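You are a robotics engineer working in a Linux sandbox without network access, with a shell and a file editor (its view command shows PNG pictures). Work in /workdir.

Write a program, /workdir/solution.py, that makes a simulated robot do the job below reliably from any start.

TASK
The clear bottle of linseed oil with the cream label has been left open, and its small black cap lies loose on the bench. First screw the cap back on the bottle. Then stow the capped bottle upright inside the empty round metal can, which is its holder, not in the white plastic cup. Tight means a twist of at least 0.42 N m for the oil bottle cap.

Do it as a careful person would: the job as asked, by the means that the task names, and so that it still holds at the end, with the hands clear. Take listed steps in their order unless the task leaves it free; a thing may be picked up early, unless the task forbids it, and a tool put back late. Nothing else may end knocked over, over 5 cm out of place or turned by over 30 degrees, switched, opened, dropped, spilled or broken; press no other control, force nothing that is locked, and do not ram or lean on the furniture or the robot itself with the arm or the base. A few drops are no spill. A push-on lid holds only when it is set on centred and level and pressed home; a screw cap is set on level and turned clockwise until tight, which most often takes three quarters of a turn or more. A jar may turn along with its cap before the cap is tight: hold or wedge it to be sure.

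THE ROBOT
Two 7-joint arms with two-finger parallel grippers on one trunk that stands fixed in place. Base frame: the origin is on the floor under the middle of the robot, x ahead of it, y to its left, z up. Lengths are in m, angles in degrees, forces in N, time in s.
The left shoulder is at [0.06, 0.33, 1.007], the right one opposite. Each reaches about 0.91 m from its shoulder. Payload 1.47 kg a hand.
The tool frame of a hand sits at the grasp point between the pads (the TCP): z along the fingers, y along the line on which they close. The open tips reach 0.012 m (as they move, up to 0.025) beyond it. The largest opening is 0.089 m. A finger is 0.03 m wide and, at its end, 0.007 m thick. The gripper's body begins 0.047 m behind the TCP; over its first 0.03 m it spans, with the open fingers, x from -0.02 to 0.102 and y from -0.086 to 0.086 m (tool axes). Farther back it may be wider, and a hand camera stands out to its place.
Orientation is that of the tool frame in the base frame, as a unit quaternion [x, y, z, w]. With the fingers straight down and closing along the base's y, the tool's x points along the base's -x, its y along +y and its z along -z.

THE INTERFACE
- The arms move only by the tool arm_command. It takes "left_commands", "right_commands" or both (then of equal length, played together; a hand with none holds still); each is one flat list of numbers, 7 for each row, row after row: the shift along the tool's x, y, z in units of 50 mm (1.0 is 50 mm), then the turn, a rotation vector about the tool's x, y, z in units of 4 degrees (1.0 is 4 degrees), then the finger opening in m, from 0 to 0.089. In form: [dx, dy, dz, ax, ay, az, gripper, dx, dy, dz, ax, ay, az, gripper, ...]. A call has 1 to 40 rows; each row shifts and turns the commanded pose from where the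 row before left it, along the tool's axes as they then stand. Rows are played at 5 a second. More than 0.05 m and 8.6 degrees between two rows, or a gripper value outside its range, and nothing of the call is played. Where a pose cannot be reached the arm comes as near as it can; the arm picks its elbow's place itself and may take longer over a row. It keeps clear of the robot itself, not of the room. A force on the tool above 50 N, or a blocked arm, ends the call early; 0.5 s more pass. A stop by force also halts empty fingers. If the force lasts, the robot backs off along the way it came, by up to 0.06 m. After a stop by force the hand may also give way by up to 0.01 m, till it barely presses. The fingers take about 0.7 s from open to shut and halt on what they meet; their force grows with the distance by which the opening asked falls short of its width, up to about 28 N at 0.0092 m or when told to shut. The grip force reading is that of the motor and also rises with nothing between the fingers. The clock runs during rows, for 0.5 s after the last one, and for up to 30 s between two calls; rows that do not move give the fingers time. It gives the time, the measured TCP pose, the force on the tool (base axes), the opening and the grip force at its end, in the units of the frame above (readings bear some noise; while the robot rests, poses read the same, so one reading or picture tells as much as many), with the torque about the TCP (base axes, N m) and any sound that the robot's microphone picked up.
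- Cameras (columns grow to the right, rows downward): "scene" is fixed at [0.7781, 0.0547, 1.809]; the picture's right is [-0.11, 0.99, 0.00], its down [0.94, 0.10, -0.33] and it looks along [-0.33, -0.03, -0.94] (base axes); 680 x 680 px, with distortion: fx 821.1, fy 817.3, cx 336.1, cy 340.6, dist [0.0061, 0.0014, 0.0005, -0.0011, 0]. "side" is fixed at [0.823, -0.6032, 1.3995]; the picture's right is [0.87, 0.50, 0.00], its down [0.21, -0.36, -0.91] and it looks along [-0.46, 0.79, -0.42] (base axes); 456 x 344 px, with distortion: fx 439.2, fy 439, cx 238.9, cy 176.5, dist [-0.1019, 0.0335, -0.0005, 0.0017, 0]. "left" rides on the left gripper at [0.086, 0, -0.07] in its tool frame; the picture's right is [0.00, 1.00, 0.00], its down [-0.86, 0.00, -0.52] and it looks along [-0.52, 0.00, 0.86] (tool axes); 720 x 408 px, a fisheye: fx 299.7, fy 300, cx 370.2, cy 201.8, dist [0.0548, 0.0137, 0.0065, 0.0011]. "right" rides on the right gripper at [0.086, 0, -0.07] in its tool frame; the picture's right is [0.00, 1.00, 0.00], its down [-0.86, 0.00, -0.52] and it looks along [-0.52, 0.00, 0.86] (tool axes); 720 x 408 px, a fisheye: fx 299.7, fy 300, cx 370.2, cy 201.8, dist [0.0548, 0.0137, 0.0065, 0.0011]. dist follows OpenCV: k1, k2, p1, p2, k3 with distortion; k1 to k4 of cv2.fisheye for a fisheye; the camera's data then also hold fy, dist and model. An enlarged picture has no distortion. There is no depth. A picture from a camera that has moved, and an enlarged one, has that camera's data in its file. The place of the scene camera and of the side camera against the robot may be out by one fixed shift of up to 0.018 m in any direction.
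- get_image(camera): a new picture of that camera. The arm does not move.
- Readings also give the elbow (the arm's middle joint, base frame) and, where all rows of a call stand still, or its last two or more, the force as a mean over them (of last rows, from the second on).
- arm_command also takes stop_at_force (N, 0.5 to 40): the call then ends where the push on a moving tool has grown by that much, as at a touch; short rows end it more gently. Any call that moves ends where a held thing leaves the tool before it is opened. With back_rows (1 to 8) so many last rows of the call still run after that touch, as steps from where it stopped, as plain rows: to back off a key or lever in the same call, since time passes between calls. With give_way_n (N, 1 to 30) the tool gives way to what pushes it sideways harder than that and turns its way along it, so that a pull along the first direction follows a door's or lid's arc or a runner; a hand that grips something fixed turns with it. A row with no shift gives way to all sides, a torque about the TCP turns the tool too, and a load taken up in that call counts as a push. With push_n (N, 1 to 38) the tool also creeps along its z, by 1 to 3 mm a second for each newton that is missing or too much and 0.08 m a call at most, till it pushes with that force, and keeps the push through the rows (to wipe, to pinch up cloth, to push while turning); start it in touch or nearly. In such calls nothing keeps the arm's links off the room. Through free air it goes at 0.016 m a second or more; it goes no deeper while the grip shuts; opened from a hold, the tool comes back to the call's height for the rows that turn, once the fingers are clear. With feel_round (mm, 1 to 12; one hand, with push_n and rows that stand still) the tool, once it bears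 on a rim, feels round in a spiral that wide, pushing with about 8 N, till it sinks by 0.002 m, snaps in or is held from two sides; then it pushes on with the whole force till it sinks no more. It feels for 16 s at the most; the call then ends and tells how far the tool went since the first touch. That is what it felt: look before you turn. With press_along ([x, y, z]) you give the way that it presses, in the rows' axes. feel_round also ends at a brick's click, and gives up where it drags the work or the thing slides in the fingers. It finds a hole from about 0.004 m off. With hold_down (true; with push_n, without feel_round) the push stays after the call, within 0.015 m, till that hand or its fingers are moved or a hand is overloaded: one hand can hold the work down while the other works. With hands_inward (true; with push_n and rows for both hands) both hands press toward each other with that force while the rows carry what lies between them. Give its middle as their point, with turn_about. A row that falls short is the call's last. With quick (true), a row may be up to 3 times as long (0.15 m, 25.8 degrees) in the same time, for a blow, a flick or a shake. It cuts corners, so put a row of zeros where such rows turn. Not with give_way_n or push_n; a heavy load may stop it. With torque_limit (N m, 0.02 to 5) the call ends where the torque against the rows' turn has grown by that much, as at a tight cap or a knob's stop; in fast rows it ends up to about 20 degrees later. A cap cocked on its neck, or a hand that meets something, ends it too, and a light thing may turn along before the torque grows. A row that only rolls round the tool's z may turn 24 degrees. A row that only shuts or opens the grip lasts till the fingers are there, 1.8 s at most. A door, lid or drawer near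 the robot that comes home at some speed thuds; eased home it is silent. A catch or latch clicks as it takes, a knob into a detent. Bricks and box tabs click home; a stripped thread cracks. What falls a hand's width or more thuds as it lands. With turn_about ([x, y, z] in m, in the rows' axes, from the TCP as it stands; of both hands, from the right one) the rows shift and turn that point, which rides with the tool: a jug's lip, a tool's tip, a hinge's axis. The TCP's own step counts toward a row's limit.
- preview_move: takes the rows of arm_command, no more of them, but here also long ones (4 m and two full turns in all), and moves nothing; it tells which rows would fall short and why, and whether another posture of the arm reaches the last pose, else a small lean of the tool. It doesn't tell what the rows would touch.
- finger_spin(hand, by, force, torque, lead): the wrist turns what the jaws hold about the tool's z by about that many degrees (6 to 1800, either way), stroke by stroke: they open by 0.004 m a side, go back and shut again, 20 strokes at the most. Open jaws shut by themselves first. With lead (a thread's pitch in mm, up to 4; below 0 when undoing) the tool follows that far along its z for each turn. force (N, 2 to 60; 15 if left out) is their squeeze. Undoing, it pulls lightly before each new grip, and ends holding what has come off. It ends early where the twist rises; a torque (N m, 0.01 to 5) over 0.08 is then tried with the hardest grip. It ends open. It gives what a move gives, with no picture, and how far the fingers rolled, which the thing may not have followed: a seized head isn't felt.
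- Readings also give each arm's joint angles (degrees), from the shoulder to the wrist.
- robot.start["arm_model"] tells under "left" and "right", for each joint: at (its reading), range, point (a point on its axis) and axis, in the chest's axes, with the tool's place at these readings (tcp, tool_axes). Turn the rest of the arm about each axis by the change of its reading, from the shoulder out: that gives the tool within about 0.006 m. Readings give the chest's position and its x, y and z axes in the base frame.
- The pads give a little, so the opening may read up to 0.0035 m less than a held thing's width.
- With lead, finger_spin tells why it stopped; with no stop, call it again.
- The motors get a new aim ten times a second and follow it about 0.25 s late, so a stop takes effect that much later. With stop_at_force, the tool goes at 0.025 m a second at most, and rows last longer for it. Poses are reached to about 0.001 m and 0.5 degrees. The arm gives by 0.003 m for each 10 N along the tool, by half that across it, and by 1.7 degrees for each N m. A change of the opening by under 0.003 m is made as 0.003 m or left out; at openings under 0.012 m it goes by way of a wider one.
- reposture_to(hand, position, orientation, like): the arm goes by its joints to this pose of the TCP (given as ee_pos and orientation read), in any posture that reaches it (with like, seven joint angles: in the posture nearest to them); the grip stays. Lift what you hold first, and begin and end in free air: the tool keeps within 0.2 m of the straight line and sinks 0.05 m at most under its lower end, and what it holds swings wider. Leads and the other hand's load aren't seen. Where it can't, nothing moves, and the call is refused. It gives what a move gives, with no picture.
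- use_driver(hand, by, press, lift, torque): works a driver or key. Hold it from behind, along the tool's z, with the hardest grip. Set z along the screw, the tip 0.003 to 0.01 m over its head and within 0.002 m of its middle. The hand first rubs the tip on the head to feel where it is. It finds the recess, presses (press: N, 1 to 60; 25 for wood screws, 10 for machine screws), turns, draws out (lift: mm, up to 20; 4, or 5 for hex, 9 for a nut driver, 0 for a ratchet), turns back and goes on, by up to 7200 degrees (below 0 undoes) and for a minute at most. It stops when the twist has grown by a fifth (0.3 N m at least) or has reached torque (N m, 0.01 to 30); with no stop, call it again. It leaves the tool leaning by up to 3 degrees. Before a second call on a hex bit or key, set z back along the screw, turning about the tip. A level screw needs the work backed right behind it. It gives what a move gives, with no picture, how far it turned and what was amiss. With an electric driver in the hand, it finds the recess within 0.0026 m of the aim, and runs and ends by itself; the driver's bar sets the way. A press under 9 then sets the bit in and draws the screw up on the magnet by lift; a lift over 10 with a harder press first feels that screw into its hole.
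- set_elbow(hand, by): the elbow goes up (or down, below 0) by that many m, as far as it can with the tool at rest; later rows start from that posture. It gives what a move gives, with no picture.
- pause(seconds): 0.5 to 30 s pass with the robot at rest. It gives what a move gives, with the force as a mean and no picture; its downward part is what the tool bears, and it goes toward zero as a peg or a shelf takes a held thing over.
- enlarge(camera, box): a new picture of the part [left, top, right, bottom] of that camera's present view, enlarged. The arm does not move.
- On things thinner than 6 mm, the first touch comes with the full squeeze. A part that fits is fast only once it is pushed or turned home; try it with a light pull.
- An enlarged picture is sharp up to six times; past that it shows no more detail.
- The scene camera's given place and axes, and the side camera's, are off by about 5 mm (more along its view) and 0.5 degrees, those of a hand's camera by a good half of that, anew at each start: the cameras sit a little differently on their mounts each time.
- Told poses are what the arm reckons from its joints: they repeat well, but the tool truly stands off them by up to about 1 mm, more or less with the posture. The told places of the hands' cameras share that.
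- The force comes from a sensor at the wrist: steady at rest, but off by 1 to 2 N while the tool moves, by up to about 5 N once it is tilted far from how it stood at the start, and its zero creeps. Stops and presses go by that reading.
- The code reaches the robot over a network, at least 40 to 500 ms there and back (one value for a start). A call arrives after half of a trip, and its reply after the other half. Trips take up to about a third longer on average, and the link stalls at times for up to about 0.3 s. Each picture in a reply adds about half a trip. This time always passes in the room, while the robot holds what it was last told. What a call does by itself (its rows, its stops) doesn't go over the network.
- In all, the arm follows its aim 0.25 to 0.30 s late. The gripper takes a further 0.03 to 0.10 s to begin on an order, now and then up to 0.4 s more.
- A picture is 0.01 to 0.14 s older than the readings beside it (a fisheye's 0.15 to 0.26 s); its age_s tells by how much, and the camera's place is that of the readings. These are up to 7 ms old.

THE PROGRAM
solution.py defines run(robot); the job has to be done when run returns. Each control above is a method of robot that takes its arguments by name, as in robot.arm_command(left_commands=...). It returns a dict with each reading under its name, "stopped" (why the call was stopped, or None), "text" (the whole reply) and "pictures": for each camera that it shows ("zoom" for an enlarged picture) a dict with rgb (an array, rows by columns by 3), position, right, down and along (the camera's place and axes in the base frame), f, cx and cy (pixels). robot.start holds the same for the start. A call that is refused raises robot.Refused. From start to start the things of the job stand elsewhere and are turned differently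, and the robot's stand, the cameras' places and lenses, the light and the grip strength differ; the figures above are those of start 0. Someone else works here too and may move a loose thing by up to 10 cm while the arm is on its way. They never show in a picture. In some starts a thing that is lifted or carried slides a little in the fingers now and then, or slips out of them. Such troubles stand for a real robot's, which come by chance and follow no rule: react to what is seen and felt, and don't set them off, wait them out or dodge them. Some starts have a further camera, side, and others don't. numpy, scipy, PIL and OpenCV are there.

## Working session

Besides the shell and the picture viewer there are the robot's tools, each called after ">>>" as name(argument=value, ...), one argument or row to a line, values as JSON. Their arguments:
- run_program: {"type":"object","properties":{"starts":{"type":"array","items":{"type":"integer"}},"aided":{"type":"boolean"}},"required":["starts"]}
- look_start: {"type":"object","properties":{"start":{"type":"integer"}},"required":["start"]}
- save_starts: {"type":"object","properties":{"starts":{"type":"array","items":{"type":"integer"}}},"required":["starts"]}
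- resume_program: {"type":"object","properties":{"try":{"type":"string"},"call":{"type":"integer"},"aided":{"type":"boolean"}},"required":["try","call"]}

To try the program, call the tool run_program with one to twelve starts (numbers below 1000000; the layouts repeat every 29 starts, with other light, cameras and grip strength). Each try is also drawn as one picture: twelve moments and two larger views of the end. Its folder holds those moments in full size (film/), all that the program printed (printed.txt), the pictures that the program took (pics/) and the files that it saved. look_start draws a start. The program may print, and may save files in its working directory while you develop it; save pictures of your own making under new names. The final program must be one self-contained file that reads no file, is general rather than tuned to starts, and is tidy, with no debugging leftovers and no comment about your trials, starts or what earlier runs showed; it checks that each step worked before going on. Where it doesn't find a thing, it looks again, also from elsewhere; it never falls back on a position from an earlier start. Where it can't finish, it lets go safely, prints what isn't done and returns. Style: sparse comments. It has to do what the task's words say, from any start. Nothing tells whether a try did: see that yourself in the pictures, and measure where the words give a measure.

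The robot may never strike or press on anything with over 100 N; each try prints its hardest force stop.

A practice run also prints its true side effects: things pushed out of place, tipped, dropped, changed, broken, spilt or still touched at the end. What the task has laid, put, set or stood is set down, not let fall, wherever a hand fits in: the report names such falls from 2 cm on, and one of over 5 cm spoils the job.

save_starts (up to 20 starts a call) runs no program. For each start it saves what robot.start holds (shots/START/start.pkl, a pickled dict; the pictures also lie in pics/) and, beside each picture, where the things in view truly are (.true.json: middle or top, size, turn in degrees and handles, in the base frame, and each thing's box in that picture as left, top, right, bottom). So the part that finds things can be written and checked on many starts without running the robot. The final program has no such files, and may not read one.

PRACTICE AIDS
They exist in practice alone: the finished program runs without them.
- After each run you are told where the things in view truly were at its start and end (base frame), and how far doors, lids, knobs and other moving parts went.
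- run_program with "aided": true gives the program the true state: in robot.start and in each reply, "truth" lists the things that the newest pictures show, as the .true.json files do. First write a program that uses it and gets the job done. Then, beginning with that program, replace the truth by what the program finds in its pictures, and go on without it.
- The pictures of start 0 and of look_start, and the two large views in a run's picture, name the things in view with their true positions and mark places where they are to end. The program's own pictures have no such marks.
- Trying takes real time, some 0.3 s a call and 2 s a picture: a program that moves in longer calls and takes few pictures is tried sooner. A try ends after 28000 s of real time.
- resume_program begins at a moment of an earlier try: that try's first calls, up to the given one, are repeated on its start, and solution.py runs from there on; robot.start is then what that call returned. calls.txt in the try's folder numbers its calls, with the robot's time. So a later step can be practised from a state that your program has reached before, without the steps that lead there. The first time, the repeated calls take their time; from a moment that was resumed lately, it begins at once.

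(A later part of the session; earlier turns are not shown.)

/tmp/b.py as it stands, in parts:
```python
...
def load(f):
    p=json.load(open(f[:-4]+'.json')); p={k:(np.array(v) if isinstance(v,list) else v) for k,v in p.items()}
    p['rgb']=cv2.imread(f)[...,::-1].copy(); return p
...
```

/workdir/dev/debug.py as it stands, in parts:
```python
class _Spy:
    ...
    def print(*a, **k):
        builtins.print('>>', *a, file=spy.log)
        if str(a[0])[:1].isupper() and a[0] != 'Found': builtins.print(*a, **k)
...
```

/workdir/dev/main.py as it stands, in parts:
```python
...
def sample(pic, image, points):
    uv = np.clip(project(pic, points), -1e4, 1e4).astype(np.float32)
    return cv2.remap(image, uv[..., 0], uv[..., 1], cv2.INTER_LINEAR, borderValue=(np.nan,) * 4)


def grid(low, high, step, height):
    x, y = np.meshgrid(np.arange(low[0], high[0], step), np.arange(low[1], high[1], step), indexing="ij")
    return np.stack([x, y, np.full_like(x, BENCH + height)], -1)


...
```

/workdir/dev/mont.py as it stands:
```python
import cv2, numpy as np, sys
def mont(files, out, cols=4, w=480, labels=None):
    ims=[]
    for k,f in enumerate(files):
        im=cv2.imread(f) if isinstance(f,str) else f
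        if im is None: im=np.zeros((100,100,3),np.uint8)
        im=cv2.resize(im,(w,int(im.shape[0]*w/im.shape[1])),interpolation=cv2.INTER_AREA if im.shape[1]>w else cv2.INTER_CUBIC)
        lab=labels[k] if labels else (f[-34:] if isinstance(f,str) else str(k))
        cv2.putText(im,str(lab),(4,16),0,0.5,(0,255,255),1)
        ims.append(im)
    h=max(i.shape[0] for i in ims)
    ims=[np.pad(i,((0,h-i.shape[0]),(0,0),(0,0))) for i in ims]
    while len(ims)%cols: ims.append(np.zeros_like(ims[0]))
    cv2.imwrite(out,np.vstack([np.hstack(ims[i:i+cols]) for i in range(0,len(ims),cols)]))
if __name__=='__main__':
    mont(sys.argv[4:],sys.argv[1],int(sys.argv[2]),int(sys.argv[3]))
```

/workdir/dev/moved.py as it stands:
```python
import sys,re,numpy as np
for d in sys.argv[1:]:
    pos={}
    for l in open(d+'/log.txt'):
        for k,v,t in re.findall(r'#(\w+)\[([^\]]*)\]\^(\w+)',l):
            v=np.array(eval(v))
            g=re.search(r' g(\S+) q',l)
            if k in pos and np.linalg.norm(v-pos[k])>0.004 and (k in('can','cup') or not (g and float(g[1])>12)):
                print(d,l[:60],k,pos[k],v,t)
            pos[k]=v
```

View /tmp/m.png

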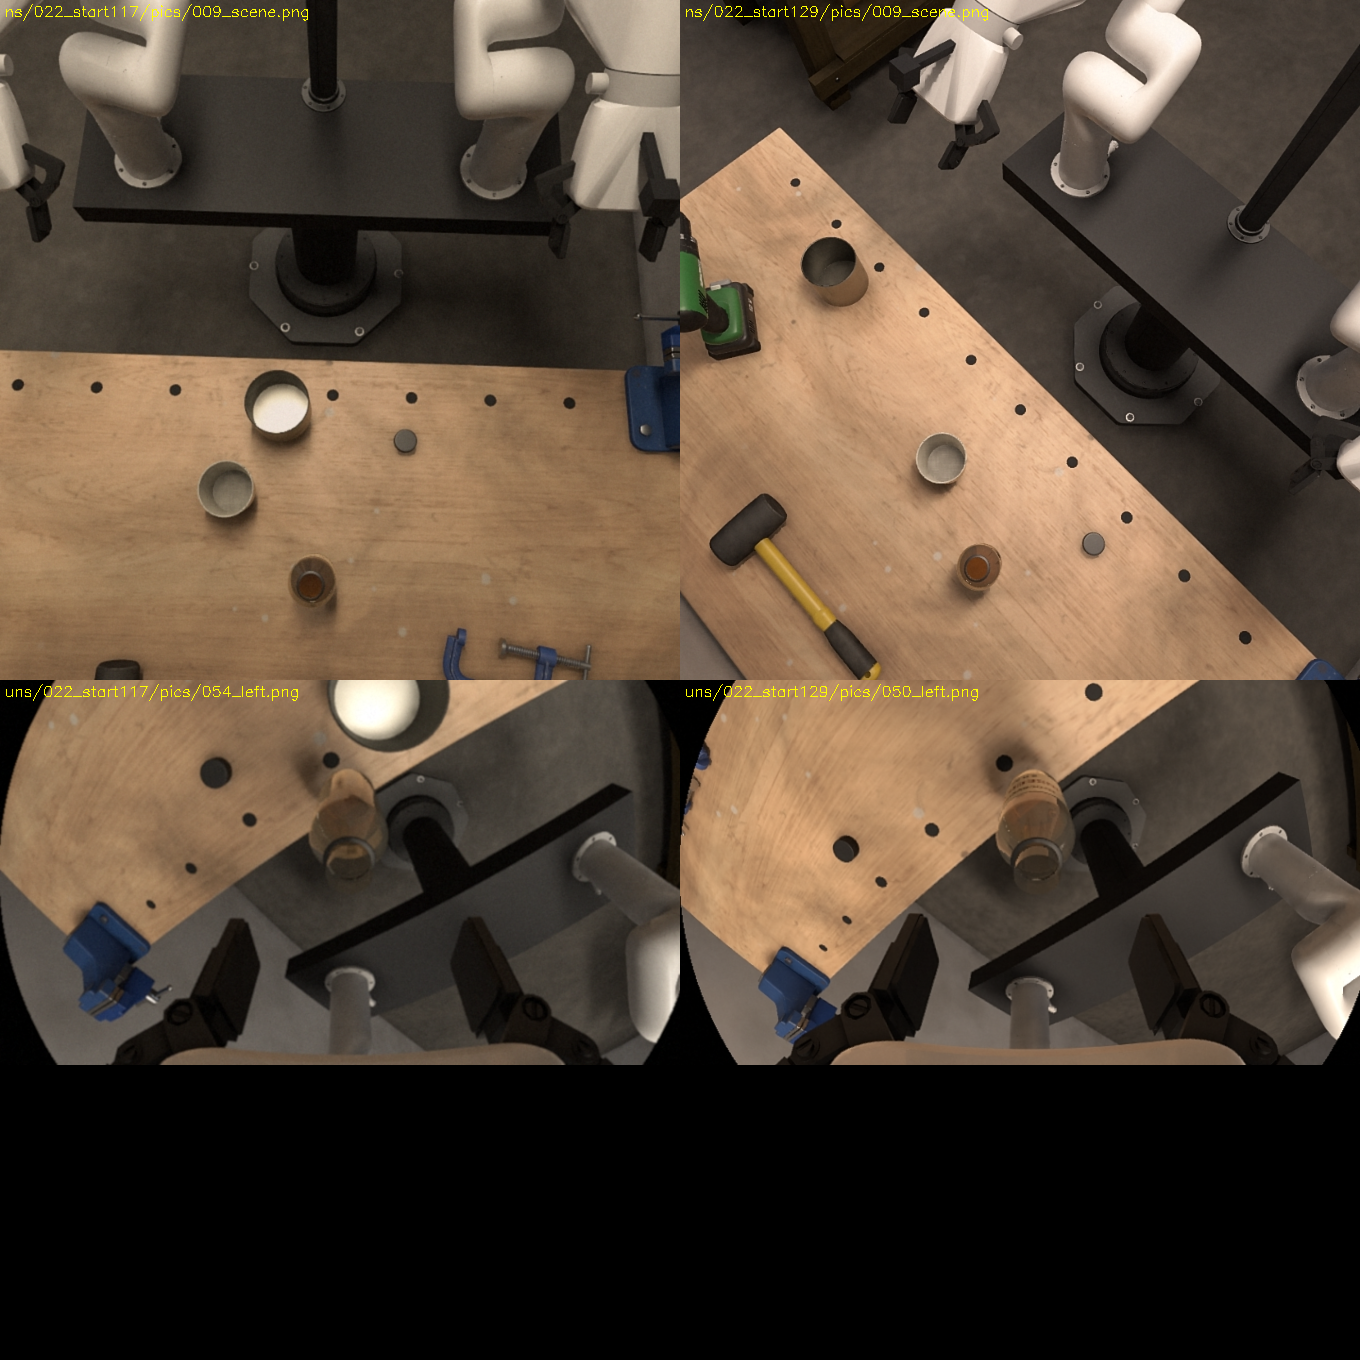

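```bash
cd /workdir; echo 99; grep -v -E '^ *$|find' runs/022_start99/log.txt | cut -c1-330 | grep -B7 -A5 'no way' | head -70; echo; echo 97;  grep -v -E '^ *$|find' runs/022_start97/log.txt | cut -c1-400 | grep -B6 -A1 'Setback' | head -50; echo 134; grep -v -E '^ *$|find' runs/022_start134/log.txt | cut -c1-400 | grep -B3 -A6 'Setback'
```

```text
99
28 move<carry_low<move_bottle<bring_bottle  t40.5 l [0.5164,0.0783,0.9873] F[0.1,-0.2,-1.9] w0.058 g27.8 q[-71,43,92,130,-149,1,100]  #bottle[0.519,0.076,0.97]^0
29 lower<carry_low<move_bottle<bring_bottle  t43.2 l [0.5169,0.0783,0.9818] F[0.2,-0.6,-0.3] w0.058 g27.5 q[-70,44,91,130,-150,2,99] stopped in row 10 (left hand): the force on the tool changed by as much as was asked; the commanded pose now lies on the row's line,as far along as the tool got #bottle[0.519,0.076,0.964]^0
30 set_grip<withdraw<move_bottle<bring_bottle  t44.7 l [0.5169,0.0783,0.9818] F[-0.2,0.0,0.2] w0.0883 g0.1 q[-70,44,91,130,-150,2,99] 
31 move<withdraw<move_bottle<bring_bottle  t46.2 l [0.4876,0.1119,1.0047] F[0.5,-0.4,0.1] w0.0883 g0.0 q[-85,42,101,136,-147,-4,98] 
32 move<withdraw<move_bottle<bring_bottle  t47.9 l [0.4884,0.1123,1.1147] F[0.4,-0.3,-0.1] w0.0883 g0.0 q[-106,25,121,122,-140,-24,108] 
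33 park<travel<calibrate_left_camera<hold_bottle  t49.9 l [0.4212,0.3297,1.2097] F[-0.3,-0.5,-0.3] w0.0883 g0.0 q[-130,18,121,92,-157,-74,118] 
34 park<travel<calibrate_left_camera<hold_bottle  t52.0 l [0.4222,0.3313,1.2099] F[-0.4,-0.6,0.0] w0.0883 g0.0 q[-174,25,172,104,-176,-57,171] left hand out of reach,approached as far as the arm can: row 7 (row 7: joint 1,5 at its end (1 is at the shoulder); short by 0.001 m and 6.0 degrees)
>> Setback: it found no way there; nothing moved
36 rest<clear_hands  
37 park<clear_hands  t54.1 l [0.422,0.3312,1.21] F[-0.3,-0.3,-0.1] w0.0883 g0.0 q[-174,25,172,104,-176,-57,172] left hand out of reach,approached as far as the arm can: row 1 (row 1: joint 1,5 at its end (1 is at the shoulder); short by 0.003 m and 6.0 degrees)
>> Setback: it found no way there; nothing moved
39 rest<clear_hands  
40 park<clear_hands  t56.3 l [0.4221,0.3324,1.21] F[-0.2,-1.0,-0.1] w0.0883 g0.1 q[-174,26,172,104,-176,-57,172] left hand out of reach,approached as far as the arm can: row 1 (row 1: joint 1,5 at its end (1 is at the shoulder); short by 0.003 m and 6.0 degrees)
>> Setback: it found no way there; nothing moved
42 rest<clear_hands  
43 park<clear_hands  t58.4 l [0.4221,0.3329,1.21] F[-0.3,-0.4,-0.1] w0.0883 g0.0 q[-174,26,172,104,-176,-57,172] left hand out of reach,approached as far as the arm can: row 1 (row 1: joint 1,5 at its end (1 is at the shoulder); short by 0.004 m and 5.0 degrees)
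44 park<clear_hands  t66.0 l [0.4202,0.3299,1.2093] F[-0.1,-0.2,-0.1] w0.0883 g0.1 q[0,-53,0,138,-1,50,0] 
45 rest<park<clear_hands  
46 rest<clear_hands  

97
63 rest<pick_cap  
64 look<pick_cap left
65 move<pick_cap  t100.7 l [0.5503,0.2521,0.9061] F[0.1,0.3,0.2] w0.056 g0.0 q[14,9,-5,117,1,54,100] 
66 set_grip<clasp<pick_cap  t102.2 l [0.5502,0.2518,0.9062] F[0.2,0.4,0.2] w0.0388 g0.0 q[14,9,-5,117,1,54,100] 
67 set_grip<clasp<pick_cap  t103.6 l [0.5505,0.252,0.9072] F[-0.2,0.4,0.2] w0.0335 g27.6 q[14,9,-5,117,1,54,100] 
68 move<seat_cap  t105.9 l [0.5499,0.252,1.1154] F[-0.2,0.4,0.1] w0.0 g23.2 q[13,4,-4,88,0,88,100] heard: thud | stopped in row 7 (left hand): the held thing left the tool; the commanded pose is now the measured one #cap[0.562,0.208,0.897]^90
>> Setback: stopped in row 7 (left hand): the held thing left the tool; the commanded pose is now the measured one
69 rest<clear_hands  
--
128 look<search<survey left
132 park<search<survey  t180.5 l [0.4206,0.3292,1.2093] F[-0.5,0.5,1.4] w0.018 g0.1 q[31,-56,-16,137,-32,56,27] 
133 travel<search<survey  t183.2 l [0.6344,0.0989,1.1502] F[-0.4,0.3,1.4] w0.018 g0.0 q[54,-5,-33,119,-10,10,8] 
134 look<search<survey left
138 park<search<survey  t187.5 l [0.4193,0.3301,1.2094] F[-0.3,0.4,1.1] w0.018 g0.1 q[40,-61,-27,135,-23,56,-1] 
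139 park<search<survey  t189.9 l [0.4195,0.3301,1.2102] F[-0.2,0.4,0.9] w0.018 g0.1 q[27,-56,-15,137,-27,55,21] 
>> Setback: the cap is not to be seen
140 rest<clear_hands  
--
190 park<travel<pick_cap  t254.9 l [0.4199,0.3302,1.2098] F[-0.1,0.3,1.2] w0.056 g0.0 q[69,-70,-26,133,-59,80,45] 
191 park<travel<pick_cap  t257.2 l [0.4202,0.3305,1.2099] F[-0.5,0.5,1.4] w0.056 g0.0 q[0,-53,0,138,0,50,0] 
192 rest<park<travel<pick_cap  
193 move<travel<pick_cap  t261.8 l [0.6893,0.402,1.1496] F[0.3,0.1,0.0] w0.056 g0.0 q[-5,45,20,24,-33,107,71] left hand out of reach,approached as far as the arm can: row 12 (row 12: the arm is stretched; short by 0.008 m and 2.0 degrees)
194 rest<move<travel<pick_cap  
195 move<travel<pick_cap  t264.2 l [0.6891,0.4021,1.1497] F[0.0,0.1,0.3] w0.056 g0.0 q[-4,45,18,24,-32,107,71] left hand out of reach,approached as far as the arm can: row 1 (row 1: the arm is stretched; short by 0.025 m and 7.0 degrees)
>> Setback: the left hand fell short of its aim
196 rest<clear_hands  
--
252 travel<pick_cap  t342.4 l [0.6733,0.3863,1.1208] F[0.0,0.1,0.2] w0.056 g0.0 q[-1,46,-17,24,13,111,101] left hand out of reach,approached as far as the arm can: row 6 (row 6: the arm is stretched; short by 0.012 m and 1.0 degrees)
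253 park<travel<pick_cap  t345.6 l [0.4204,0.3294,1.2099] F[-0.5,-0.1,0.2] w0.056 g0.0 q[14,-16,-11,93,-3,103,113] 
254 park<travel<pick_cap  t350.6 l [0.4206,0.3292,1.2106] F[-0.4,0.3,1.1] w0.056 g0.0 q[39,-58,-19,136,-37,60,29] 
255 move<travel<pick_cap  t353.8 l [0.6894,0.4009,1.1525] F[-0.8,0.2,1.0] w0.056 g0.1 q[8,45,-28,25,5,105,63] left hand out of reach,approached as far as the arm can: row 12 (row 12: the arm is stretched; short by 0.008 m and 2.0 degrees)
256 rest<move<travel<pick_cap  
257 move<travel<pick_cap  t356.1 l [0.6892,0.4013,1.1502] F[-0.3,0.1,0.5] w0.056 g0.0 q[8,45,-28,26,5,104,63] left hand out of reach,approached as far as the arm can: row 1 (row 1: the arm is stretched; short by 0.025 m and 7.0 degrees)
>> Setback: the left hand fell short of its aim
258 rest<clear_hands  
--
317 park<travel<pick_cap  t436.3 l [0.4192,0.3302,1.2106] F[-0.6,0.0,0.7] w0.056 g0.1 q[82,-75,-26,132,-66,92,49] 
318 park<travel<pick_cap  t438.9 l [0.4198,0.3303,1.2097] F[-0.5,0.2,1.4] w0.056 g0.0 q[0,-53,0,138,0,50,0] 
319 rest<park<travel<pick_cap  
320 move<travel<pick_cap  t443.5 l [0.6897,0.3998,1.1493] F[-0.1,0.1,0.1] w0.056 g0.0 q[-3,47,20,20,-33,109,70] left hand out of reach,approached as far as the arm can: row 12 (row 12: the arm is stretched; short by 0.009 m and 2.0 degrees)
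321 rest<move<travel<pick_cap  
322 move<travel<pick_cap  t445.9 l [0.6892,0.3995,1.15] F[-0.4,0.4,0.0] w0.056 g0.0 q[-3,47,19,20,-32,109,70] left hand out of reach,approached as far as the arm can: row 1 (row 1: the arm is stretched; short by 0.025 m and 7.0 degrees)
>> Setback: the left hand fell short of its aim
323 rest<clear_hands  
--
380 travel<pick_cap  t521.9 l [0.672,0.3865,1.1212] F[-0.6,0.2,0.5] w0.056 g0.0 q[0,45,-21,27,16,110,105] left hand out of reach,approached as far as the arm can: row 6 (row 6: the arm is stretched; short by 0.013 m and 1.0 degrees)
381 park<travel<pick_cap  t525.1 l [0.4215,0.3292,1.2089] F[-0.6,0.3,0.2] w0.056 g0.1 q[22,-17,-16,93,-5,103,120] 
382 park<travel<pick_cap  t530.3 l [0.4211,0.3292,1.2102] F[-0.8,0.2,1.3] w0.056 g0.0 q[44,-60,-21,135,-41,63,32] 
383 move<travel<pick_cap  t534.0 l [0.6835,0.3995,1.1515] F[-0.5,0.2,0.5] w0.056 g0.0 q[11,44,-32,29,6,104,66] left hand out of reach,approached as far as the arm can: row 13 (row 13: the arm is stretched; short by 0.024 m and 7.0 degrees)
384 rest<move<travel<pick_cap  
134
100 set_grip<clasp<stow  t148.7 r [0.49,0.0755,0.9884] F[-0.8,0.0,0.6] w0.0648 g0.1 q[20,10,26,141,9,-32,-10] 
101 set_grip<clasp<stow  t150.5 r [0.49,0.0758,0.9886] F[-0.7,-0.4,0.8] w0.0596 g28.0 q[20,10,26,140,9,-32,-10]  #bottle[0.494,0.08,0.964]^0 #cap[0.494,0.08,1.044]^0
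102 move<stow  t151.9 r [0.4902,0.0754,1.058] F[-0.7,0.2,0.7] w0.0332 g27.4 q[17,-1,26,138,1,-20,0] stopped in row 5 (right hand): the held thing left the tool; the commanded pose is now the measured one #bottle[0.495,0.08,0.964]^0 #cap[0.495,0.08,1.044]^0
>> Setback: stopped in row 5 (right hand): the held thing left the tool; the commanded pose is now the measured one
103 rest<clear_hands  
104 rest<clear_hands  
105 lower<clear_hands  t155.3 r [0.49,0.0754,1.0579] F[-0.9,-0.2,0.8] w0.0332 g27.8 q[17,-1,26,138,1,-20,0] stopped in row 2 (right hand): the force on the tool changed by as much as was asked; the commanded pose now lies on the row's line,as far along as the tool got
106 set_grip<withdraw<park<clear_hands  t156.9 r [0.49,0.0754,1.0579] F[-0.7,0.0,0.6] w0.0888 g0.0 q[17,-1,26,138,1,-20,0] 
107 move<withdraw<park<clear_hands  t158.3 r [0.457,0.0458,1.081] F[-0.9,0.3,0.5] w0.0888 g0.0 q[27,-12,11,144,-21,-16,21] 
108 move<withdraw<park<clear_hands  t159.4 r [0.4579,0.0442,1.1151] F[-0.5,-0.3,0.6] w0.0888 g0.0 q[40,-15,-2,141,-27,-10,24] 
--
123 set_grip<clasp<stow  t174.3 r [0.4905,0.0776,0.9901] F[-1.0,-0.1,0.7] w0.0648 g0.1 q[22,9,24,140,6,-32,-7] 
124 set_grip<clasp<stow  t176.1 r [0.4907,0.0774,0.9904] F[-0.9,-0.5,0.9] w0.0596 g27.3 q[22,9,24,140,6,-32,-7]  #bottle[0.494,0.081,0.964]^0 #cap[0.494,0.081,1.044]^0
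125 move<stow  t177.6 r [0.4919,0.0762,1.056] F[-1.1,-0.1,-1.5] w0.0332 g28.0 q[19,-1,24,138,-3,-20,3] stopped in row 4 (right hand): the held thing left the tool; the commanded pose is now the measured one #bottle[0.492,0.081,0.968]^2 #cap[0.495,0.079,1.047]^2
>> Setback: stopped in row 4 (right hand): the held thing left the tool; the commanded pose is now the measured one
126 rest<clear_hands   #bottle[0.493,0.081,0.967]^2 #cap[0.495,0.08,1.047]^2
127 rest<clear_hands  
128 lower<clear_hands  t181.2 r [0.4919,0.0764,1.0526] F[-1.0,-0.3,0.3] w0.0332 g28.3 q[19,0,24,138,0,-20,0] stopped in row 4 (right hand): the force on the tool changed by as much as was asked; the commanded pose now lies on the row's line,as far along as the tool got #bottle[0.493,0.08,0.965]^1 #cap[0.495,0.08,1.044]^1
129 set_grip<withdraw<park<clear_hands  t182.6 r [0.492,0.0764,1.0527] F[-0.9,-0.2,0.6] w0.0888 g0.0 q[19,0,24,138,0,-20,0]  #bottle[0.491,0.081,0.964]^0 #cap[0.491,0.081,1.044]^0
130 move<withdraw<park<clear_hands  t184.2 r [0.4595,0.0452,1.0754] F[-1.0,0.1,0.5] w0.0888 g0.1 q[26,-11,11,144,-22,-17,20] 
131 move<withdraw<park<clear_hands  t185.2 r [0.4592,0.0462,1.1147] F[-0.9,0.0,0.5] w0.0888 g0.1 q[42,-15,-4,140,-28,-9,24] 
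```

>>> save_starts(
  starts=[116,117,118,119,120,121,122,123,124,125,126,127,128,129,130,131,132,133,134,135],
)

```text
shots/116: start.pkl, pics/000_scene.true.json, pics/000_right.true.json, pics/000_left.true.json, pics/000_side.true.json
shots/117: start.pkl, pics/000_scene.true.json, pics/000_right.true.json, pics/000_left.true.json, pics/000_side.true.json
shots/118: start.pkl, pics/000_scene.true.json, pics/000_right.true.json, pics/000_left.true.json, pics/000_side.true.json
shots/119: start.pkl, pics/000_scene.true.json, pics/000_right.true.json, pics/000_left.true.json, pics/000_side.true.json
shots/120: start.pkl, pics/000_scene.true.json, pics/000_right.true.json, pics/000_left.true.json, pics/000_side.true.json
shots/121: start.pkl, pics/000_scene.true.json, pics/000_right.true.json, pics/000_left.true.json, pics/000_side.true.json
shots/122: start.pkl, pics/000_scene.true.json, pics/000_right.true.json, pics/000_left.true.json, pics/000_side.true.json
shots/123: start.pkl, pics/000_scene.true.json, pics/000_right.true.json, pics/000_left.true.json, pics/000_side.true.json
shots/124: start.pkl, pics/000_scene.true.json, pics/000_right.true.json, pics/000_left.true.json, pics/000_side.true.json
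shots/125: start.pkl, pics/000_scene.true.json, pics/000_right.true.json, pics/000_left.true.json, pics/000_side.true.json
shots/126: start.pkl, pics/000_scene.true.json, pics/000_right.true.json, pics/000_left.true.json, pics/000_side.true.json
shots/127: start.pkl, pics/000_scene.true.json, pics/000_right.true.json, pics/000_left.true.json, pics/000_side.true.json
shots/128: start.pkl, pics/000_scene.true.json, pics/000_right.true.json, pics/000_left.true.json, pics/000_side.true.json
shots/129: start.pkl, pics/000_scene.true.json, pics/000_right.true.json, pics/000_left.true.json, pics/000_side.true.json
shots/130: start.pkl, pics/000_scene.true.json, pics/000_right.true.json, pics/000_left.true.json, pics/000_side.true.json
shots/131: start.pkl, pics/000_scene.true.json, pics/000_right.true.json, pics/000_left.true.json, pics/000_side.true.json
shots/132: start.pkl, pics/000_scene.true.json, pics/000_right.true.json, pics/000_left.true.json, pics/000_side.true.json
shots/133: start.pkl, pics/000_scene.true.json, pics/000_right.true.json, pics/000_left.true.json, pics/000_side.true.json
shots/134: start.pkl, pics/000_scene.true.json, pics/000_right.true.json, pics/000_left.true.json, pics/000_side.true.json
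shots/135: start.pkl, pics/000_scene.true.json, pics/000_right.true.json, pics/000_left.true.json, pics/000_side.true.json
```

>>> save_starts(
  starts=[145,146,147,148,149,150,151,152,153,154,155,156,157,158,159,160,161,162,163,164],
)

```text
shots/145: start.pkl, pics/000_scene.true.json, pics/000_right.true.json, pics/000_left.true.json, pics/000_side.true.json
shots/146: start.pkl, pics/000_scene.true.json, pics/000_right.true.json, pics/000_left.true.json, pics/000_side.true.json
shots/147: start.pkl, pics/000_scene.true.json, pics/000_right.true.json, pics/000_left.true.json, pics/000_side.true.json
shots/148: start.pkl, pics/000_scene.true.json, pics/000_right.true.json, pics/000_left.true.json, pics/000_side.true.json
shots/149: start.pkl, pics/000_scene.true.json, pics/000_right.true.json, pics/000_left.true.json, pics/000_side.true.json
shots/150: start.pkl, pics/000_scene.true.json, pics/000_right.true.json, pics/000_left.true.json, pics/000_side.true.json
shots/151: start.pkl, pics/000_scene.true.json, pics/000_right.true.json, pics/000_left.true.json, pics/000_side.true.json
shots/152: start.pkl, pics/000_scene.true.json, pics/000_right.true.json, pics/000_left.true.json, pics/000_side.true.json
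shots/153: start.pkl, pics/000_scene.true.json, pics/000_right.true.json, pics/000_left.true.json, pics/000_side.true.json
shots/154: start.pkl, pics/000_scene.true.json, pics/000_right.true.json, pics/000_left.true.json, pics/000_side.true.json
shots/155: start.pkl, pics/000_scene.true.json, pics/000_right.true.json, pics/000_left.true.json, pics/000_side.true.json
shots/156: start.pkl, pics/000_scene.true.json, pics/000_right.true.json, pics/000_left.true.json, pics/000_side.true.json
shots/157: start.pkl, pics/000_scene.true.json, pics/000_right.true.json, pics/000_left.true.json, pics/000_side.true.json
shots/158: start.pkl, pics/000_scene.true.json, pics/000_right.true.json, pics/000_left.true.json, pics/000_side.true.json
shots/159: start.pkl, pics/000_scene.true.json, pics/000_right.true.json, pics/000_left.true.json, pics/000_side.true.json
shots/160: start.pkl, pics/000_scene.true.json, pics/000_right.true.json, pics/000_left.true.json, pics/000_side.true.json
shots/161: start.pkl, pics/000_scene.true.json, pics/000_right.true.json, pics/000_left.true.json, pics/000_side.true.json
shots/162: start.pkl, pics/000_scene.true.json, pics/000_right.true.json, pics/000_left.true.json, pics/000_side.true.json
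shots/163: start.pkl, pics/000_scene.true.json, pics/000_right.true.json, pics/000_left.true.json, pics/000_side.true.json
shots/164: start.pkl, pics/000_scene.true.json, pics/000_right.true.json, pics/000_left.true.json, pics/000_side.true.json
```

>>> save_starts(
  starts=[174,175,176,177,178,179,180,181,182,183,184,185,186,187,188,189,190,191,192,193],
)

```text
shots/174: start.pkl, pics/000_scene.true.json, pics/000_right.true.json, pics/000_left.true.json, pics/000_side.true.json
shots/175: start.pkl, pics/000_scene.true.json, pics/000_right.true.json, pics/000_left.true.json, pics/000_side.true.json
shots/176: start.pkl, pics/000_scene.true.json, pics/000_right.true.json, pics/000_left.true.json, pics/000_side.true.json
shots/177: start.pkl, pics/000_scene.true.json, pics/000_right.true.json, pics/000_left.true.json, pics/000_side.true.json
shots/178: start.pkl, pics/000_scene.true.json, pics/000_right.true.json, pics/000_left.true.json, pics/000_side.true.json
shots/179: start.pkl, pics/000_scene.true.json, pics/000_right.true.json, pics/000_left.true.json, pics/000_side.true.json
shots/180: start.pkl, pics/000_scene.true.json, pics/000_right.true.json, pics/000_left.true.json, pics/000_side.true.json
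shots/181: start.pkl, pics/000_scene.true.json, pics/000_right.true.json, pics/000_left.true.json, pics/000_side.true.json
shots/182: start.pkl, pics/000_scene.true.json, pics/000_right.true.json, pics/000_left.true.json, pics/000_side.true.json
shots/183: start.pkl, pics/000_scene.true.json, pics/000_right.true.json, pics/000_left.true.json, pics/000_side.true.json
shots/184: start.pkl, pics/000_scene.true.json, pics/000_right.true.json, pics/000_left.true.json, pics/000_side.true.json
shots/185: start.pkl, pics/000_scene.true.json, pics/000_right.true.json, pics/000_left.true.json, pics/000_side.true.json
shots/186: start.pkl, pics/000_scene.true.json, pics/000_right.true.json, pics/000_left.true.json, pics/000_side.true.json
shots/187: start.pkl, pics/000_scene.true.json, pics/000_right.true.json, pics/000_left.true.json, pics/000_side.true.json
shots/188: start.pkl, pics/000_scene.true.json, pics/000_right.true.json, pics/000_left.true.json, pics/000_side.true.json
shots/189: start.pkl, pics/000_scene.true.json, pics/000_right.true.json, pics/000_left.true.json, pics/000_side.true.json
shots/190: start.pkl, pics/000_scene.true.json, pics/000_right.true.json, pics/000_left.true.json, pics/000_side.true.json
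shots/191: start.pkl, pics/000_scene.true.json, pics/000_right.true.json, pics/000_left.true.json, pics/000_side.true.json
shots/192: start.pkl, pics/000_scene.true.json, pics/000_right.true.json, pics/000_left.true.json, pics/000_side.true.json
shots/193: start.pkl, pics/000_scene.true.json, pics/000_right.true.json, pics/000_left.true.json, pics/000_side.true.json
```

>>> save_starts(
  starts=[203,204,205,206,207,208,209,210,211,212,213,214,215,216,217,218,219,220,221,222],
)

```text
shots/203: start.pkl, pics/000_scene.true.json, pics/000_right.true.json, pics/000_left.true.json, pics/000_side.true.json
shots/204: start.pkl, pics/000_scene.true.json, pics/000_right.true.json, pics/000_left.true.json, pics/000_side.true.json
shots/205: start.pkl, pics/000_scene.true.json, pics/000_right.true.json, pics/000_left.true.json, pics/000_side.true.json
shots/206: start.pkl, pics/000_scene.true.json, pics/000_right.true.json, pics/000_left.true.json, pics/000_side.true.json
shots/207: start.pkl, pics/000_scene.true.json, pics/000_right.true.json, pics/000_left.true.json, pics/000_side.true.json
shots/208: start.pkl, pics/000_scene.true.json, pics/000_right.true.json, pics/000_left.true.json, pics/000_side.true.json
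shots/209: start.pkl, pics/000_scene.true.json, pics/000_right.true.json, pics/000_left.true.json, pics/000_side.true.json
shots/210: start.pkl, pics/000_scene.true.json, pics/000_right.true.json, pics/000_left.true.json, pics/000_side.true.json
shots/211: start.pkl, pics/000_scene.true.json, pics/000_right.true.json, pics/000_left.true.json, pics/000_side.true.json
shots/212: start.pkl, pics/000_scene.true.json, pics/000_right.true.json, pics/000_left.true.json, pics/000_side.true.json
shots/213: start.pkl, pics/000_scene.true.json, pics/000_right.true.json, pics/000_left.true.json, pics/000_side.true.json
shots/214: start.pkl, pics/000_scene.true.json, pics/000_right.true.json, pics/000_left.true.json, pics/000_side.true.json
shots/215: start.pkl, pics/000_scene.true.json, pics/000_right.true.json, pics/000_left.true.json, pics/000_side.true.json
shots/216: start.pkl, pics/000_scene.true.json, pics/000_right.true.json, pics/000_left.true.json, pics/000_side.true.json
shots/217: start.pkl, pics/000_scene.true.json, pics/000_right.true.json, pics/000_left.true.json, pics/000_side.true.json
shots/218: start.pkl, pics/000_scene.true.json, pics/000_right.true.json, pics/000_left.true.json, pics/000_side.true.json
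shots/219: start.pkl, pics/000_scene.true.json, pics/000_right.true.json, pics/000_left.true.json, pics/000_side.true.json
shots/220: start.pkl, pics/000_scene.true.json, pics/000_right.true.json, pics/000_left.true.json, pics/000_side.true.json
shots/221: start.pkl, pics/000_scene.true.json, pics/000_right.true.json, pics/000_left.true.json, pics/000_side.true.json
shots/222: start.pkl, pics/000_scene.true.json, pics/000_right.true.json, pics/000_left.true.json, pics/000_side.true.json
```

>>> save_starts(
  starts=[232,233,234,235,236,237,238,239,240,241,242,243,244,245,246,247,248,249,250,251],
)

```text
shots/232: start.pkl, pics/000_scene.true.json, pics/000_right.true.json, pics/000_left.true.json, pics/000_side.true.json
shots/233: start.pkl, pics/000_scene.true.json, pics/000_right.true.json, pics/000_left.true.json, pics/000_side.true.json
shots/234: start.pkl, pics/000_scene.true.json, pics/000_right.true.json, pics/000_left.true.json, pics/000_side.true.json
shots/235: start.pkl, pics/000_scene.true.json, pics/000_right.true.json, pics/000_left.true.json, pics/000_side.true.json
shots/236: start.pkl, pics/000_scene.true.json, pics/000_right.true.json, pics/000_left.true.json, pics/000_side.true.json
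shots/237: start.pkl, pics/000_scene.true.json, pics/000_right.true.json, pics/000_left.true.json, pics/000_side.true.json
shots/238: start.pkl, pics/000_scene.true.json, pics/000_right.true.json, pics/000_left.true.json, pics/000_side.true.json
shots/239: start.pkl, pics/000_scene.true.json, pics/000_right.true.json, pics/000_left.true.json, pics/000_side.true.json
shots/240: start.pkl, pics/000_scene.true.json, pics/000_right.true.json, pics/000_left.true.json, pics/000_side.true.json
shots/241: start.pkl, pics/000_scene.true.json, pics/000_right.true.json, pics/000_left.true.json, pics/000_side.true.json
shots/242: start.pkl, pics/000_scene.true.json, pics/000_right.true.json, pics/000_left.true.json, pics/000_side.true.json
shots/243: start.pkl, pics/000_scene.true.json, pics/000_right.true.json, pics/000_left.true.json, pics/000_side.true.json
shots/244: start.pkl, pics/000_scene.true.json, pics/000_right.true.json, pics/000_left.true.json, pics/000_side.true.json
shots/245: start.pkl, pics/000_scene.true.json, pics/000_right.true.json, pics/000_left.true.json, pics/000_side.true.json
shots/246: start.pkl, pics/000_scene.true.json, pics/000_right.true.json, pics/000_left.true.json, pics/000_side.true.json
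shots/247: start.pkl, pics/000_scene.true.json, pics/000_right.true.json, pics/000_left.true.json, pics/000_side.true.json
shots/248: start.pkl, pics/000_scene.true.json, pics/000_right.true.json, pics/000_left.true.json, pics/000_side.true.json
shots/249: start.pkl, pics/000_scene.true.json, pics/000_right.true.json, pics/000_left.true.json, pics/000_side.true.json
shots/250: start.pkl, pics/000_scene.true.json, pics/000_right.true.json, pics/000_left.true.json, pics/000_side.true.json
shots/251: start.pkl, pics/000_scene.true.json, pics/000_right.true.json, pics/000_left.true.json, pics/000_side.true.json
```

```bash
cd /workdir; cat > dev/postures.py <<'E'
import sys,re
for d in sys.argv[1:]:
    prev={}; out=[]; state={'l':False,'r':False}
    for l in open(d+'/log.txt'):
        m=re.match(r'(\d+) (\S+) +t\S+ ([lr]) (\[.*?\]).* q\[(.*?)\]',l)
        if not m: continue
        q=[int(v) for v in m[5].split(',')]; a=m[3]
        bad=abs(q[4])>85 or abs(q[0])>120 or abs(q[2])>120
        if bad and not state[a]: out.append(f"   {a} {m[1]} {m[2][:50]} {prev.get(a)} -> {q}")
        state[a]=bad; prev[a]=q
    print(d, sum('reposture' in l for l in open(d+'/calls.txt')), 'repostures'); print('\n'.join(out[:4])) if out else 0
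E
python3 dev/postures.py runs/021_* runs/022_*; python3 - <<'E'
import pickle
s=pickle.load(open('/workdir/shots/117/start.pkl','rb'))
import pprint; pprint.pprint(s['arm_model']['left'],width=200)
E
```

```text
runs/021_start1 1 repostures
   r 115 move<stow [57, 6, -12, 118, 34, -8, -30] -> [-32, -20, 66, 125, 93, 6, -76]
runs/021_start13 1 repostures
   l 118 travel<pick_cap [107, 18, -116, 96, 16, 92, 91] -> [154, -34, -114, 64, -31, 100, 117]
runs/021_start14 2 repostures
   r 107 move<carry_low<move_bottle<stow [43, 3, 2, 147, 58, -43, -28] -> [45, 15, 3, 128, 92, -58, -42]
   r 123 move<stow [37, 4, 7, 144, 73, -48, -35] -> [37, -6, 7, 125, 102, -46, -75]
runs/021_start15 2 repostures
   r 100 move<withdraw<move_bottle<stow [42, 9, -2, 139, 79, -51, -36] -> [46, 3, 2, 141, 88, -55, -41]
   r 113 move<stow [38, 5, 2, 143, 74, -48, -36] -> [38, -6, 2, 125, 101, -47, -74]
runs/021_start16 3 repostures
   l 34 move<withdraw<move_bottle<bring_bottle [-25, -8, 36, 154, -49, -40, 31] -> [-21, -18, 25, 133, -92, -38, 81]
   r 112 move<withdraw<move_bottle<stow [44, 6, -8, 141, 82, -51, -37] -> [48, 0, -4, 143, 91, -55, -43]
   r 125 move<stow [41, 6, -5, 141, 80, -51, -37] -> [40, -4, -4, 124, 102, -52, -72]
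   r 130 move<withdraw<stow [32, -5, -9, 148, 75, -46, -41] -> [32, -13, -8, 131, 99, -46, -76]
runs/021_start17 1 repostures
runs/021_start18 2 repostures
   l 30 move<withdraw<move_bottle<bring_bottle [21, 0, -24, 146, -80, -50, 39] -> [20, -10, -21, 128, -106, -48, 76]
runs/021_start19 1 repostures
runs/021_start2 2 repostures
   l 36 move<withdraw<move_bottle<bring_bottle [14, -1, -16, 145, -81, -49, 40] -> [13, -9, -14, 128, -105, -48, 75]
runs/021_start4 2 repostures
   r 106 move<withdraw<move_bottle<stow [84, 9, -44, 135, 71, -35, -38] -> [84, 0, -43, 116, 102, -40, -81]
   r 118 move<stow [78, 20, -46, 132, 55, -29, -20] -> [83, 12, -51, 106, 114, -28, -91]
runs/021_start6 3 repostures
   l 32 move<withdraw<move_bottle<bring_bottle [61, -7, -52, 152, -57, -37, 26] -> [53, -17, -41, 128, -115, -26, 90]
   r 163 move<withdraw<move_bottle<stow [52, 12, -12, 135, 81, -48, -38] -> [55, 6, -9, 137, 89, -52, -43]
   r 176 move<stow [44, 4, -8, 145, 62, -43, -30] -> [44, -7, -7, 126, 98, -40, -76]
runs/021_start7 1 repostures
   r 99 move<withdraw<move_bottle<stow [15, 13, -23, 129, -69, -44, 44] -> [14, 5, -23, 111, -100, -40, 82]
runs/022_start117 3 repostures
   l 37 move<withdraw<move_bottle<bring_bottle [30, -4, -26, 150, -72, -44, 36] -> [27, -14, -22, 130, -106, -40, 79]
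runs/022_start129 3 repostures
   l 15 move<reach_bottle<move_bottle<bring_bottle [8, 5, 10, 109, 34, 14, -40] -> [5, 18, 18, 102, 131, 4, -139]
runs/022_start133 1 repostures
runs/022_start134 2 repostures
   l 32 move<withdraw<move_bottle<bring_bottle [-20, -1, 17, 146, -81, -50, 40] -> [-21, -10, 16, 129, -101, -54, 74]
runs/022_start87 3 repostures
   l 13 move<reach_bottle<move_bottle<bring_bottle [41, 0, -28, 110, 56, 32, -71] -> [37, 9, -26, 118, 103, 31, -117]
   r 104 move<carry_low<move_bottle<stow [68, 18, -18, 126, 68, -36, -36] -> [56, 38, -19, 89, 110, -45, -67]
   r 125 move<withdraw<stow [67, -3, -14, 145, 84, -51, -44] -> [67, -11, -13, 129, 101, -54, -73]
runs/022_start90 3 repostures
   l 32 move<withdraw<move_bottle<bring_bottle [21, -7, -7, 155, -43, -36, 22] -> [27, -17, -16, 132, -105, -25, 87]
   r 177 move<withdraw<move_bottle<stow [40, -7, -9, 156, 29, -34, -17] -> [24, -17, 13, 130, 110, -18, -98]
   r 191 lower<stow [5, -4, 13, 122, 84, -9, -79] -> [10, 4, -3, 118, 177, 5, -177]
runs/022_start92 3 repostures
   l 36 move<withdraw<move_bottle<bring_bottle [-15, -7, 27, 154, -48, -39, 30] -> [-11, -17, 17, 133, -94, -35, 82]
   r 110 move<carry_low<move_bottle<stow [68, 9, -13, 136, 68, -41, -35] -> [62, 16, -17, 126, 91, -49, -44]
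   r 126 move<stow [55, 2, -18, 147, 51, -40, -26] -> [56, -8, -14, 127, 95, -36, -78]
runs/022_start95 3 repostures
   l 34 move<withdraw<move_bottle<bring_bottle [-33, -2, 33, 147, -71, -46, 38] -> [-33, -13, 29, 129, -96, -50, 75]
   r 111 move<withdraw<move_bottle<stow [74, -1, -25, 146, 81, -50, -39] -> [73, -11, -22, 129, 100, -55, -73]
   r 123 move<stow [66, 6, -24, 143, 71, -45, -33] -> [66, -6, -22, 125, 98, -48, -74]
   r 128 move<withdraw<stow [59, 0, -23, 142, 85, -51, -44] -> [58, -9, -22, 127, 101, -55, -72]
runs/022_start96 1 repostures
   l 20 move<reach_bottle<move_bottle<bring_bottle [39, -7, -18, 119, 50, 24, -64] -> [41, 3, -20, 124, 110, 23, -122]
   r 55 move<hold_bottle [-26, -56, 74, 159, 6, 1, 57] -> [13, -10, 42, 154, -108, 61, 151]
runs/022_start97 5 repostures
   l 34 move<withdraw<move_bottle<bring_bottle [4, -6, 0, 151, -62, -40, 35] -> [3, -14, -1, 132, -100, -37, 80]
   l 303 travel<hold_bottle [85, 39, -90, 76, 40, 101, 126] -> [104, 28, -122, 101, 23, 94, 81]
   l 555 travel<hold_bottle [82, 24, -72, 78, 23, 94, 135] -> [121, 19, -132, 102, 14, 91, 88]
runs/022_start98 2 repostures
   r 105 move<carry_low<move_bottle<stow [40, 3, 8, 146, 67, -46, -33] -> [33, 7, 1, 140, 88, -56, -38]
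runs/022_start99 3 repostures
   l 17 move<reach_bottle<move_bottle<bring_bottle [-31, -2, 52, 115, -43, 18, 53] -> [-27, 12, 51, 118, -116, 23, 118]
   r 184 move<withdraw<move_bottle<stow [70, 7, -15, 137, 79, -46, -40] -> [69, -2, -14, 120, 102, -48, -75]
   r 192 move<reach_bottle<stow [90, -18, -52, 155, 34, -35, -36] -> [135, -7, -105, 149, 13, -35, -14]
{'at': [53.28, -20.7, -16.21, 100.4, -5.74, 99.49, -142.89],
 'axis': [[0.0, 0.0, -1.0], [0.8016, 0.5979, 0.0], [0.2114, -0.2834, -0.9354], [0.6136, 0.7834, -0.0987], [-0.7865, 0.5952, -0.1651], [0.6035, 0.7974, 0.0], [-0.0002, 0.0001, 1.0]],
 'point': [[0.06, 0.33, 0.0], [0.06, 0.33, 0.0], [-0.0019, 0.413, 0.2741], [0.038, 0.384, 0.2919], [0.3019, 0.194, 0.4245], [0.3019, 0.194, 0.4245], [0.3625, 0.1481, 0.3275]],
 'range': [[-175.0, 175.0], [-116.0, 118.0], [-175.0, 175.0], [-3.0, 181.0], [-175.0, 175.0], [-95.0, 178.0], [-175.0, 175.0]],
 'slides': [False, False, False, False, False, False, False],
 'tcp': [0.3625, 0.1481, 0.1777],
 'tool_axes': [[-1.0, 0.0002, -0.0002], [0.0002, 1.0, -0.0001], [0.0002, -0.0001, -1.0]]}
```

```bash
cd /workdir; python3 dev/moved.py runs/022_* | head -20; cat dev/util.py dev/truth.py; cat > /tmp/wb.py <<'E'
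import sys,glob,pickle,os
sys.path.insert(0,'/workdir/dev')
import numpy as np
from main import *
from util import load
def cols(pic):
    img=cv2.GaussianBlur(pic['rgb'].astype(np.float32),(0,0),2)
    f=sample(pic,img,grid((0.1,-0.6),(0.38,0.6),0.01,0)).reshape(-1,3); f=f[f.min(1)>20]
    w=sample(pic,img,grid((0.5,-0.4),(0.9,0.4),0.01,0)).reshape(-1,3); w=w[w.min(1)>10]
    return len(f),np.median(f[:,0]/f[:,2]),np.median(f[:,1]/f[:,2]),np.median(w[:,0]/w[:,2]),np.median(w[:,0]),np.median(f[:,0])
R={c:[] for c in('scene','left','right')}
S=sorted(int(d) for d in os.listdir('/workdir/shots'))
for s in S:
    st=pickle.load(open(f'/workdir/shots/{s}/start.pkl','rb'))
    for c in R: R[c].append(cols(st['pictures'][c]))
np.set_printoptions(precision=2,suppress=True)
for c in R:
    a=np.array(R[c]); a=np.c_[a,a[:,3]/a[:,1]]
    print(c); print(np.percentile(a,[0,5,50,95,100],axis=0)); print('warmest',[S[i] for i in np.argsort(-a[:,1])[:8]],'coldest',[S[i] for i in np.argsort(a[:,1])[:5]],'dark',[S[i] for i in np.argsort(a[:,4])[:5]],'bright',[S[i] for i in np.argsort(-a[:,4])[:5]])
for d in ('022_start117','022_start129'):
  for c in R:
    print(d,c,[tuple(np.round(cols(load(f))[1:5:2],2)) for f in sorted(glob.glob(f'/workdir/runs/{d}/pics/*_{c}.png'))[:7]])
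E
python3 /tmp/wb.py 2>&1 | sed 's/np.float32//g; s/np.float64//g'
```

```text
runs/022_start134 129 set_grip<withdraw<park<clear_hands  t182.6 r [0.492,0.07 cap [0.495 0.08  1.044] [0.491 0.081 1.044] 0
runs/022_start90 191 lower<stow  t275.7 r [0.6468,-0.2626,1.0029] F[-0.3,-0.3 can [ 0.651 -0.257  0.925] [ 0.651 -0.261  0.925] 0
runs/022_start90 192 set_grip<withdraw<stow  t277.7 r [0.6461,-0.2618,1.0031] bottle [ 0.648 -0.262  0.969] [ 0.654 -0.262  0.968] 0
runs/022_start90 192 set_grip<withdraw<stow  t277.7 r [0.6461,-0.2618,1.0031] cap [ 0.643 -0.263  1.049] [ 0.654 -0.262  1.048] 0
runs/022_start96 109 set_grip<withdraw<move_bottle<stow  t148.8 r [0.5144,-0. cap [ 0.52  -0.214  1.044] [ 0.518 -0.209  1.044] 0
runs/022_start97 32 set_grip<withdraw<move_bottle<bring_bottle  t45.3 l [0.52 bottle [0.521 0.078 0.965] [0.524 0.075 0.964] 0
import sys, json, glob
import numpy as np, cv2
from mont import mont
def load(f):
    p=json.load(open(f[:-4]+'.json')); p={k:(np.array(v) if isinstance(v,list) else v) for k,v in p.items()}
    p['rgb']=cv2.imread(f)[...,::-1].copy(); return p
import pickle, json, glob, numpy as np
def starts():
    ids=sorted(int(p.split('/')[1]) for p in glob.glob('shots/*'))
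    T={}
    for i in ids:
        th=T.setdefault(i%29,{})
        for f in glob.glob(f'shots/{i}/pics/*.true.json'):
            for t in json.load(open(f))['things']: th[t['name']]=np.array(t['centre'][:2])
    for k,th in T.items():
        off=None
        if 'oil bottle cap' in th: off=th['oil bottle cap']-[0.6,0.25]
        elif 'mixing cup' in th: off=th['mixing cup']-[0.68,0]
        elif 'vice jaw' in th: off=th['vice jaw']-[0.483,0.67]
        else: off=np.array([-0.05,-0.05])
        th['off']=off; th['oil bottle cap']=off+[0.6,0.25]; th['mixing cup']=off+[0.68,0]
    for i in ids: yield i,pickle.load(open(f'shots/{i}/start.pkl','rb')),T[i%29]
numpy/_core/fromnumeric.py:3860: RuntimeWarning: Mean of empty slice.
  return _methods._mean(a, axis=axis, dtype=dtype,
numpy/_core/_methods.py:144: RuntimeWarning: invalid value encountered in divide
  ret = ret.dtype.type(ret / rcount)
scene
[[1560.      0.86    0.94    1.16  121.3    48.68    1.28]
 [2133.65    0.97    0.98    1.3   140.27   52.07    1.29]
 [2695.      1.1     1.06    1.47  164.03   61.95    1.32]
 [3172.35    1.27    1.14    1.66  199.71   78.66    1.36]
 [3261.      1.41    1.19    1.81  239.13   93.73    1.41]]
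warmest [236, 117, 212, 124, 211, 239, 129, 241] coldest [119, 121, 29, 203, 13] dark [64, 160, 249, 34, 153] bright [243, 69, 246, 46, 251]
left
[[ 368.      0.93    0.95    1.31  109.61   44.66    1.34]
 [ 970.85    1.      1.      1.38  131.76   59.26    1.35]
 [2115.      1.12    1.06    1.54  159.73   71.38    1.39]
 [2976.65    1.25    1.13    1.71  196.08   88.88    1.41]
 [3145.      1.35    1.2     1.82  211.78   94.59    1.42]]
warmest [240, 147, 129, 219, 236, 125, 66, 210] coldest [39, 13, 217, 155, 251] dark [154, 249, 214, 244, 9] bright [129, 77, 121, 41, 245]
right
[[1133.      0.88    0.95    1.24  119.29   52.63    1.35]
 [1918.35    0.98    0.98    1.35  133.43   61.44    1.36]
 [2241.      1.11    1.06    1.54  160.17   74.25    1.39]
 [3077.4     1.25    1.14    1.74  197.22   92.4     1.41]
 [3164.      1.38    1.19    1.89  209.87  105.99    1.43]]
warmest [11, 37, 240, 243, 236, 205, 154, 178] coldest [158, 242, 159, 213, 217] dark [220, 210, 181, 160, 186] bright [129, 236, 59, 192, 46]
022_start117 scene [((1.35), (1.77)), ((1.31), (1.76)), ((1.27), (1.76)), ((1.31), (1.76)), ((1.31), (1.76)), ((1.31), (1.76)), ((1.31), (1.76))]
022_start117 left [((1.23), (1.71)), ((nan), (1.64)), ((nan), (1.68)), ((nan), (1.67)), ((1.15), (1.74)), ((1.15), (1.74)), ((1.15), (1.73))]
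022_start117 right [((1.24), (1.71)), ((1.2), (1.72)), ((1.2), (1.73)), ((1.2), (1.73)), ((1.19), (1.72)), ((1.2), (1.73)), ((1.2), (1.74))]
022_start129 scene [((1.3), (1.69)), ((1.29), (1.67)), ((1.27), (1.68)), ((1.29), (1.67)), ((1.29), (1.67)), ((1.29), (1.67)), ((1.29), (1.67))]
022_start129 left [((1.32), (1.78)), ((1.33), (1.74)), ((nan), (1.76)), ((nan), (1.77)), ((1.23), (1.82)), ((1.23), (1.82)), ((1.23), (1.82))]
022_start129 right [((1.24), (1.67)), ((1.21), (1.69)), ((1.21), (1.7)), ((1.21), (1.7)), ((1.21), (1.7)), ((1.2), (1.69)), ((1.21), (1.7))]
```

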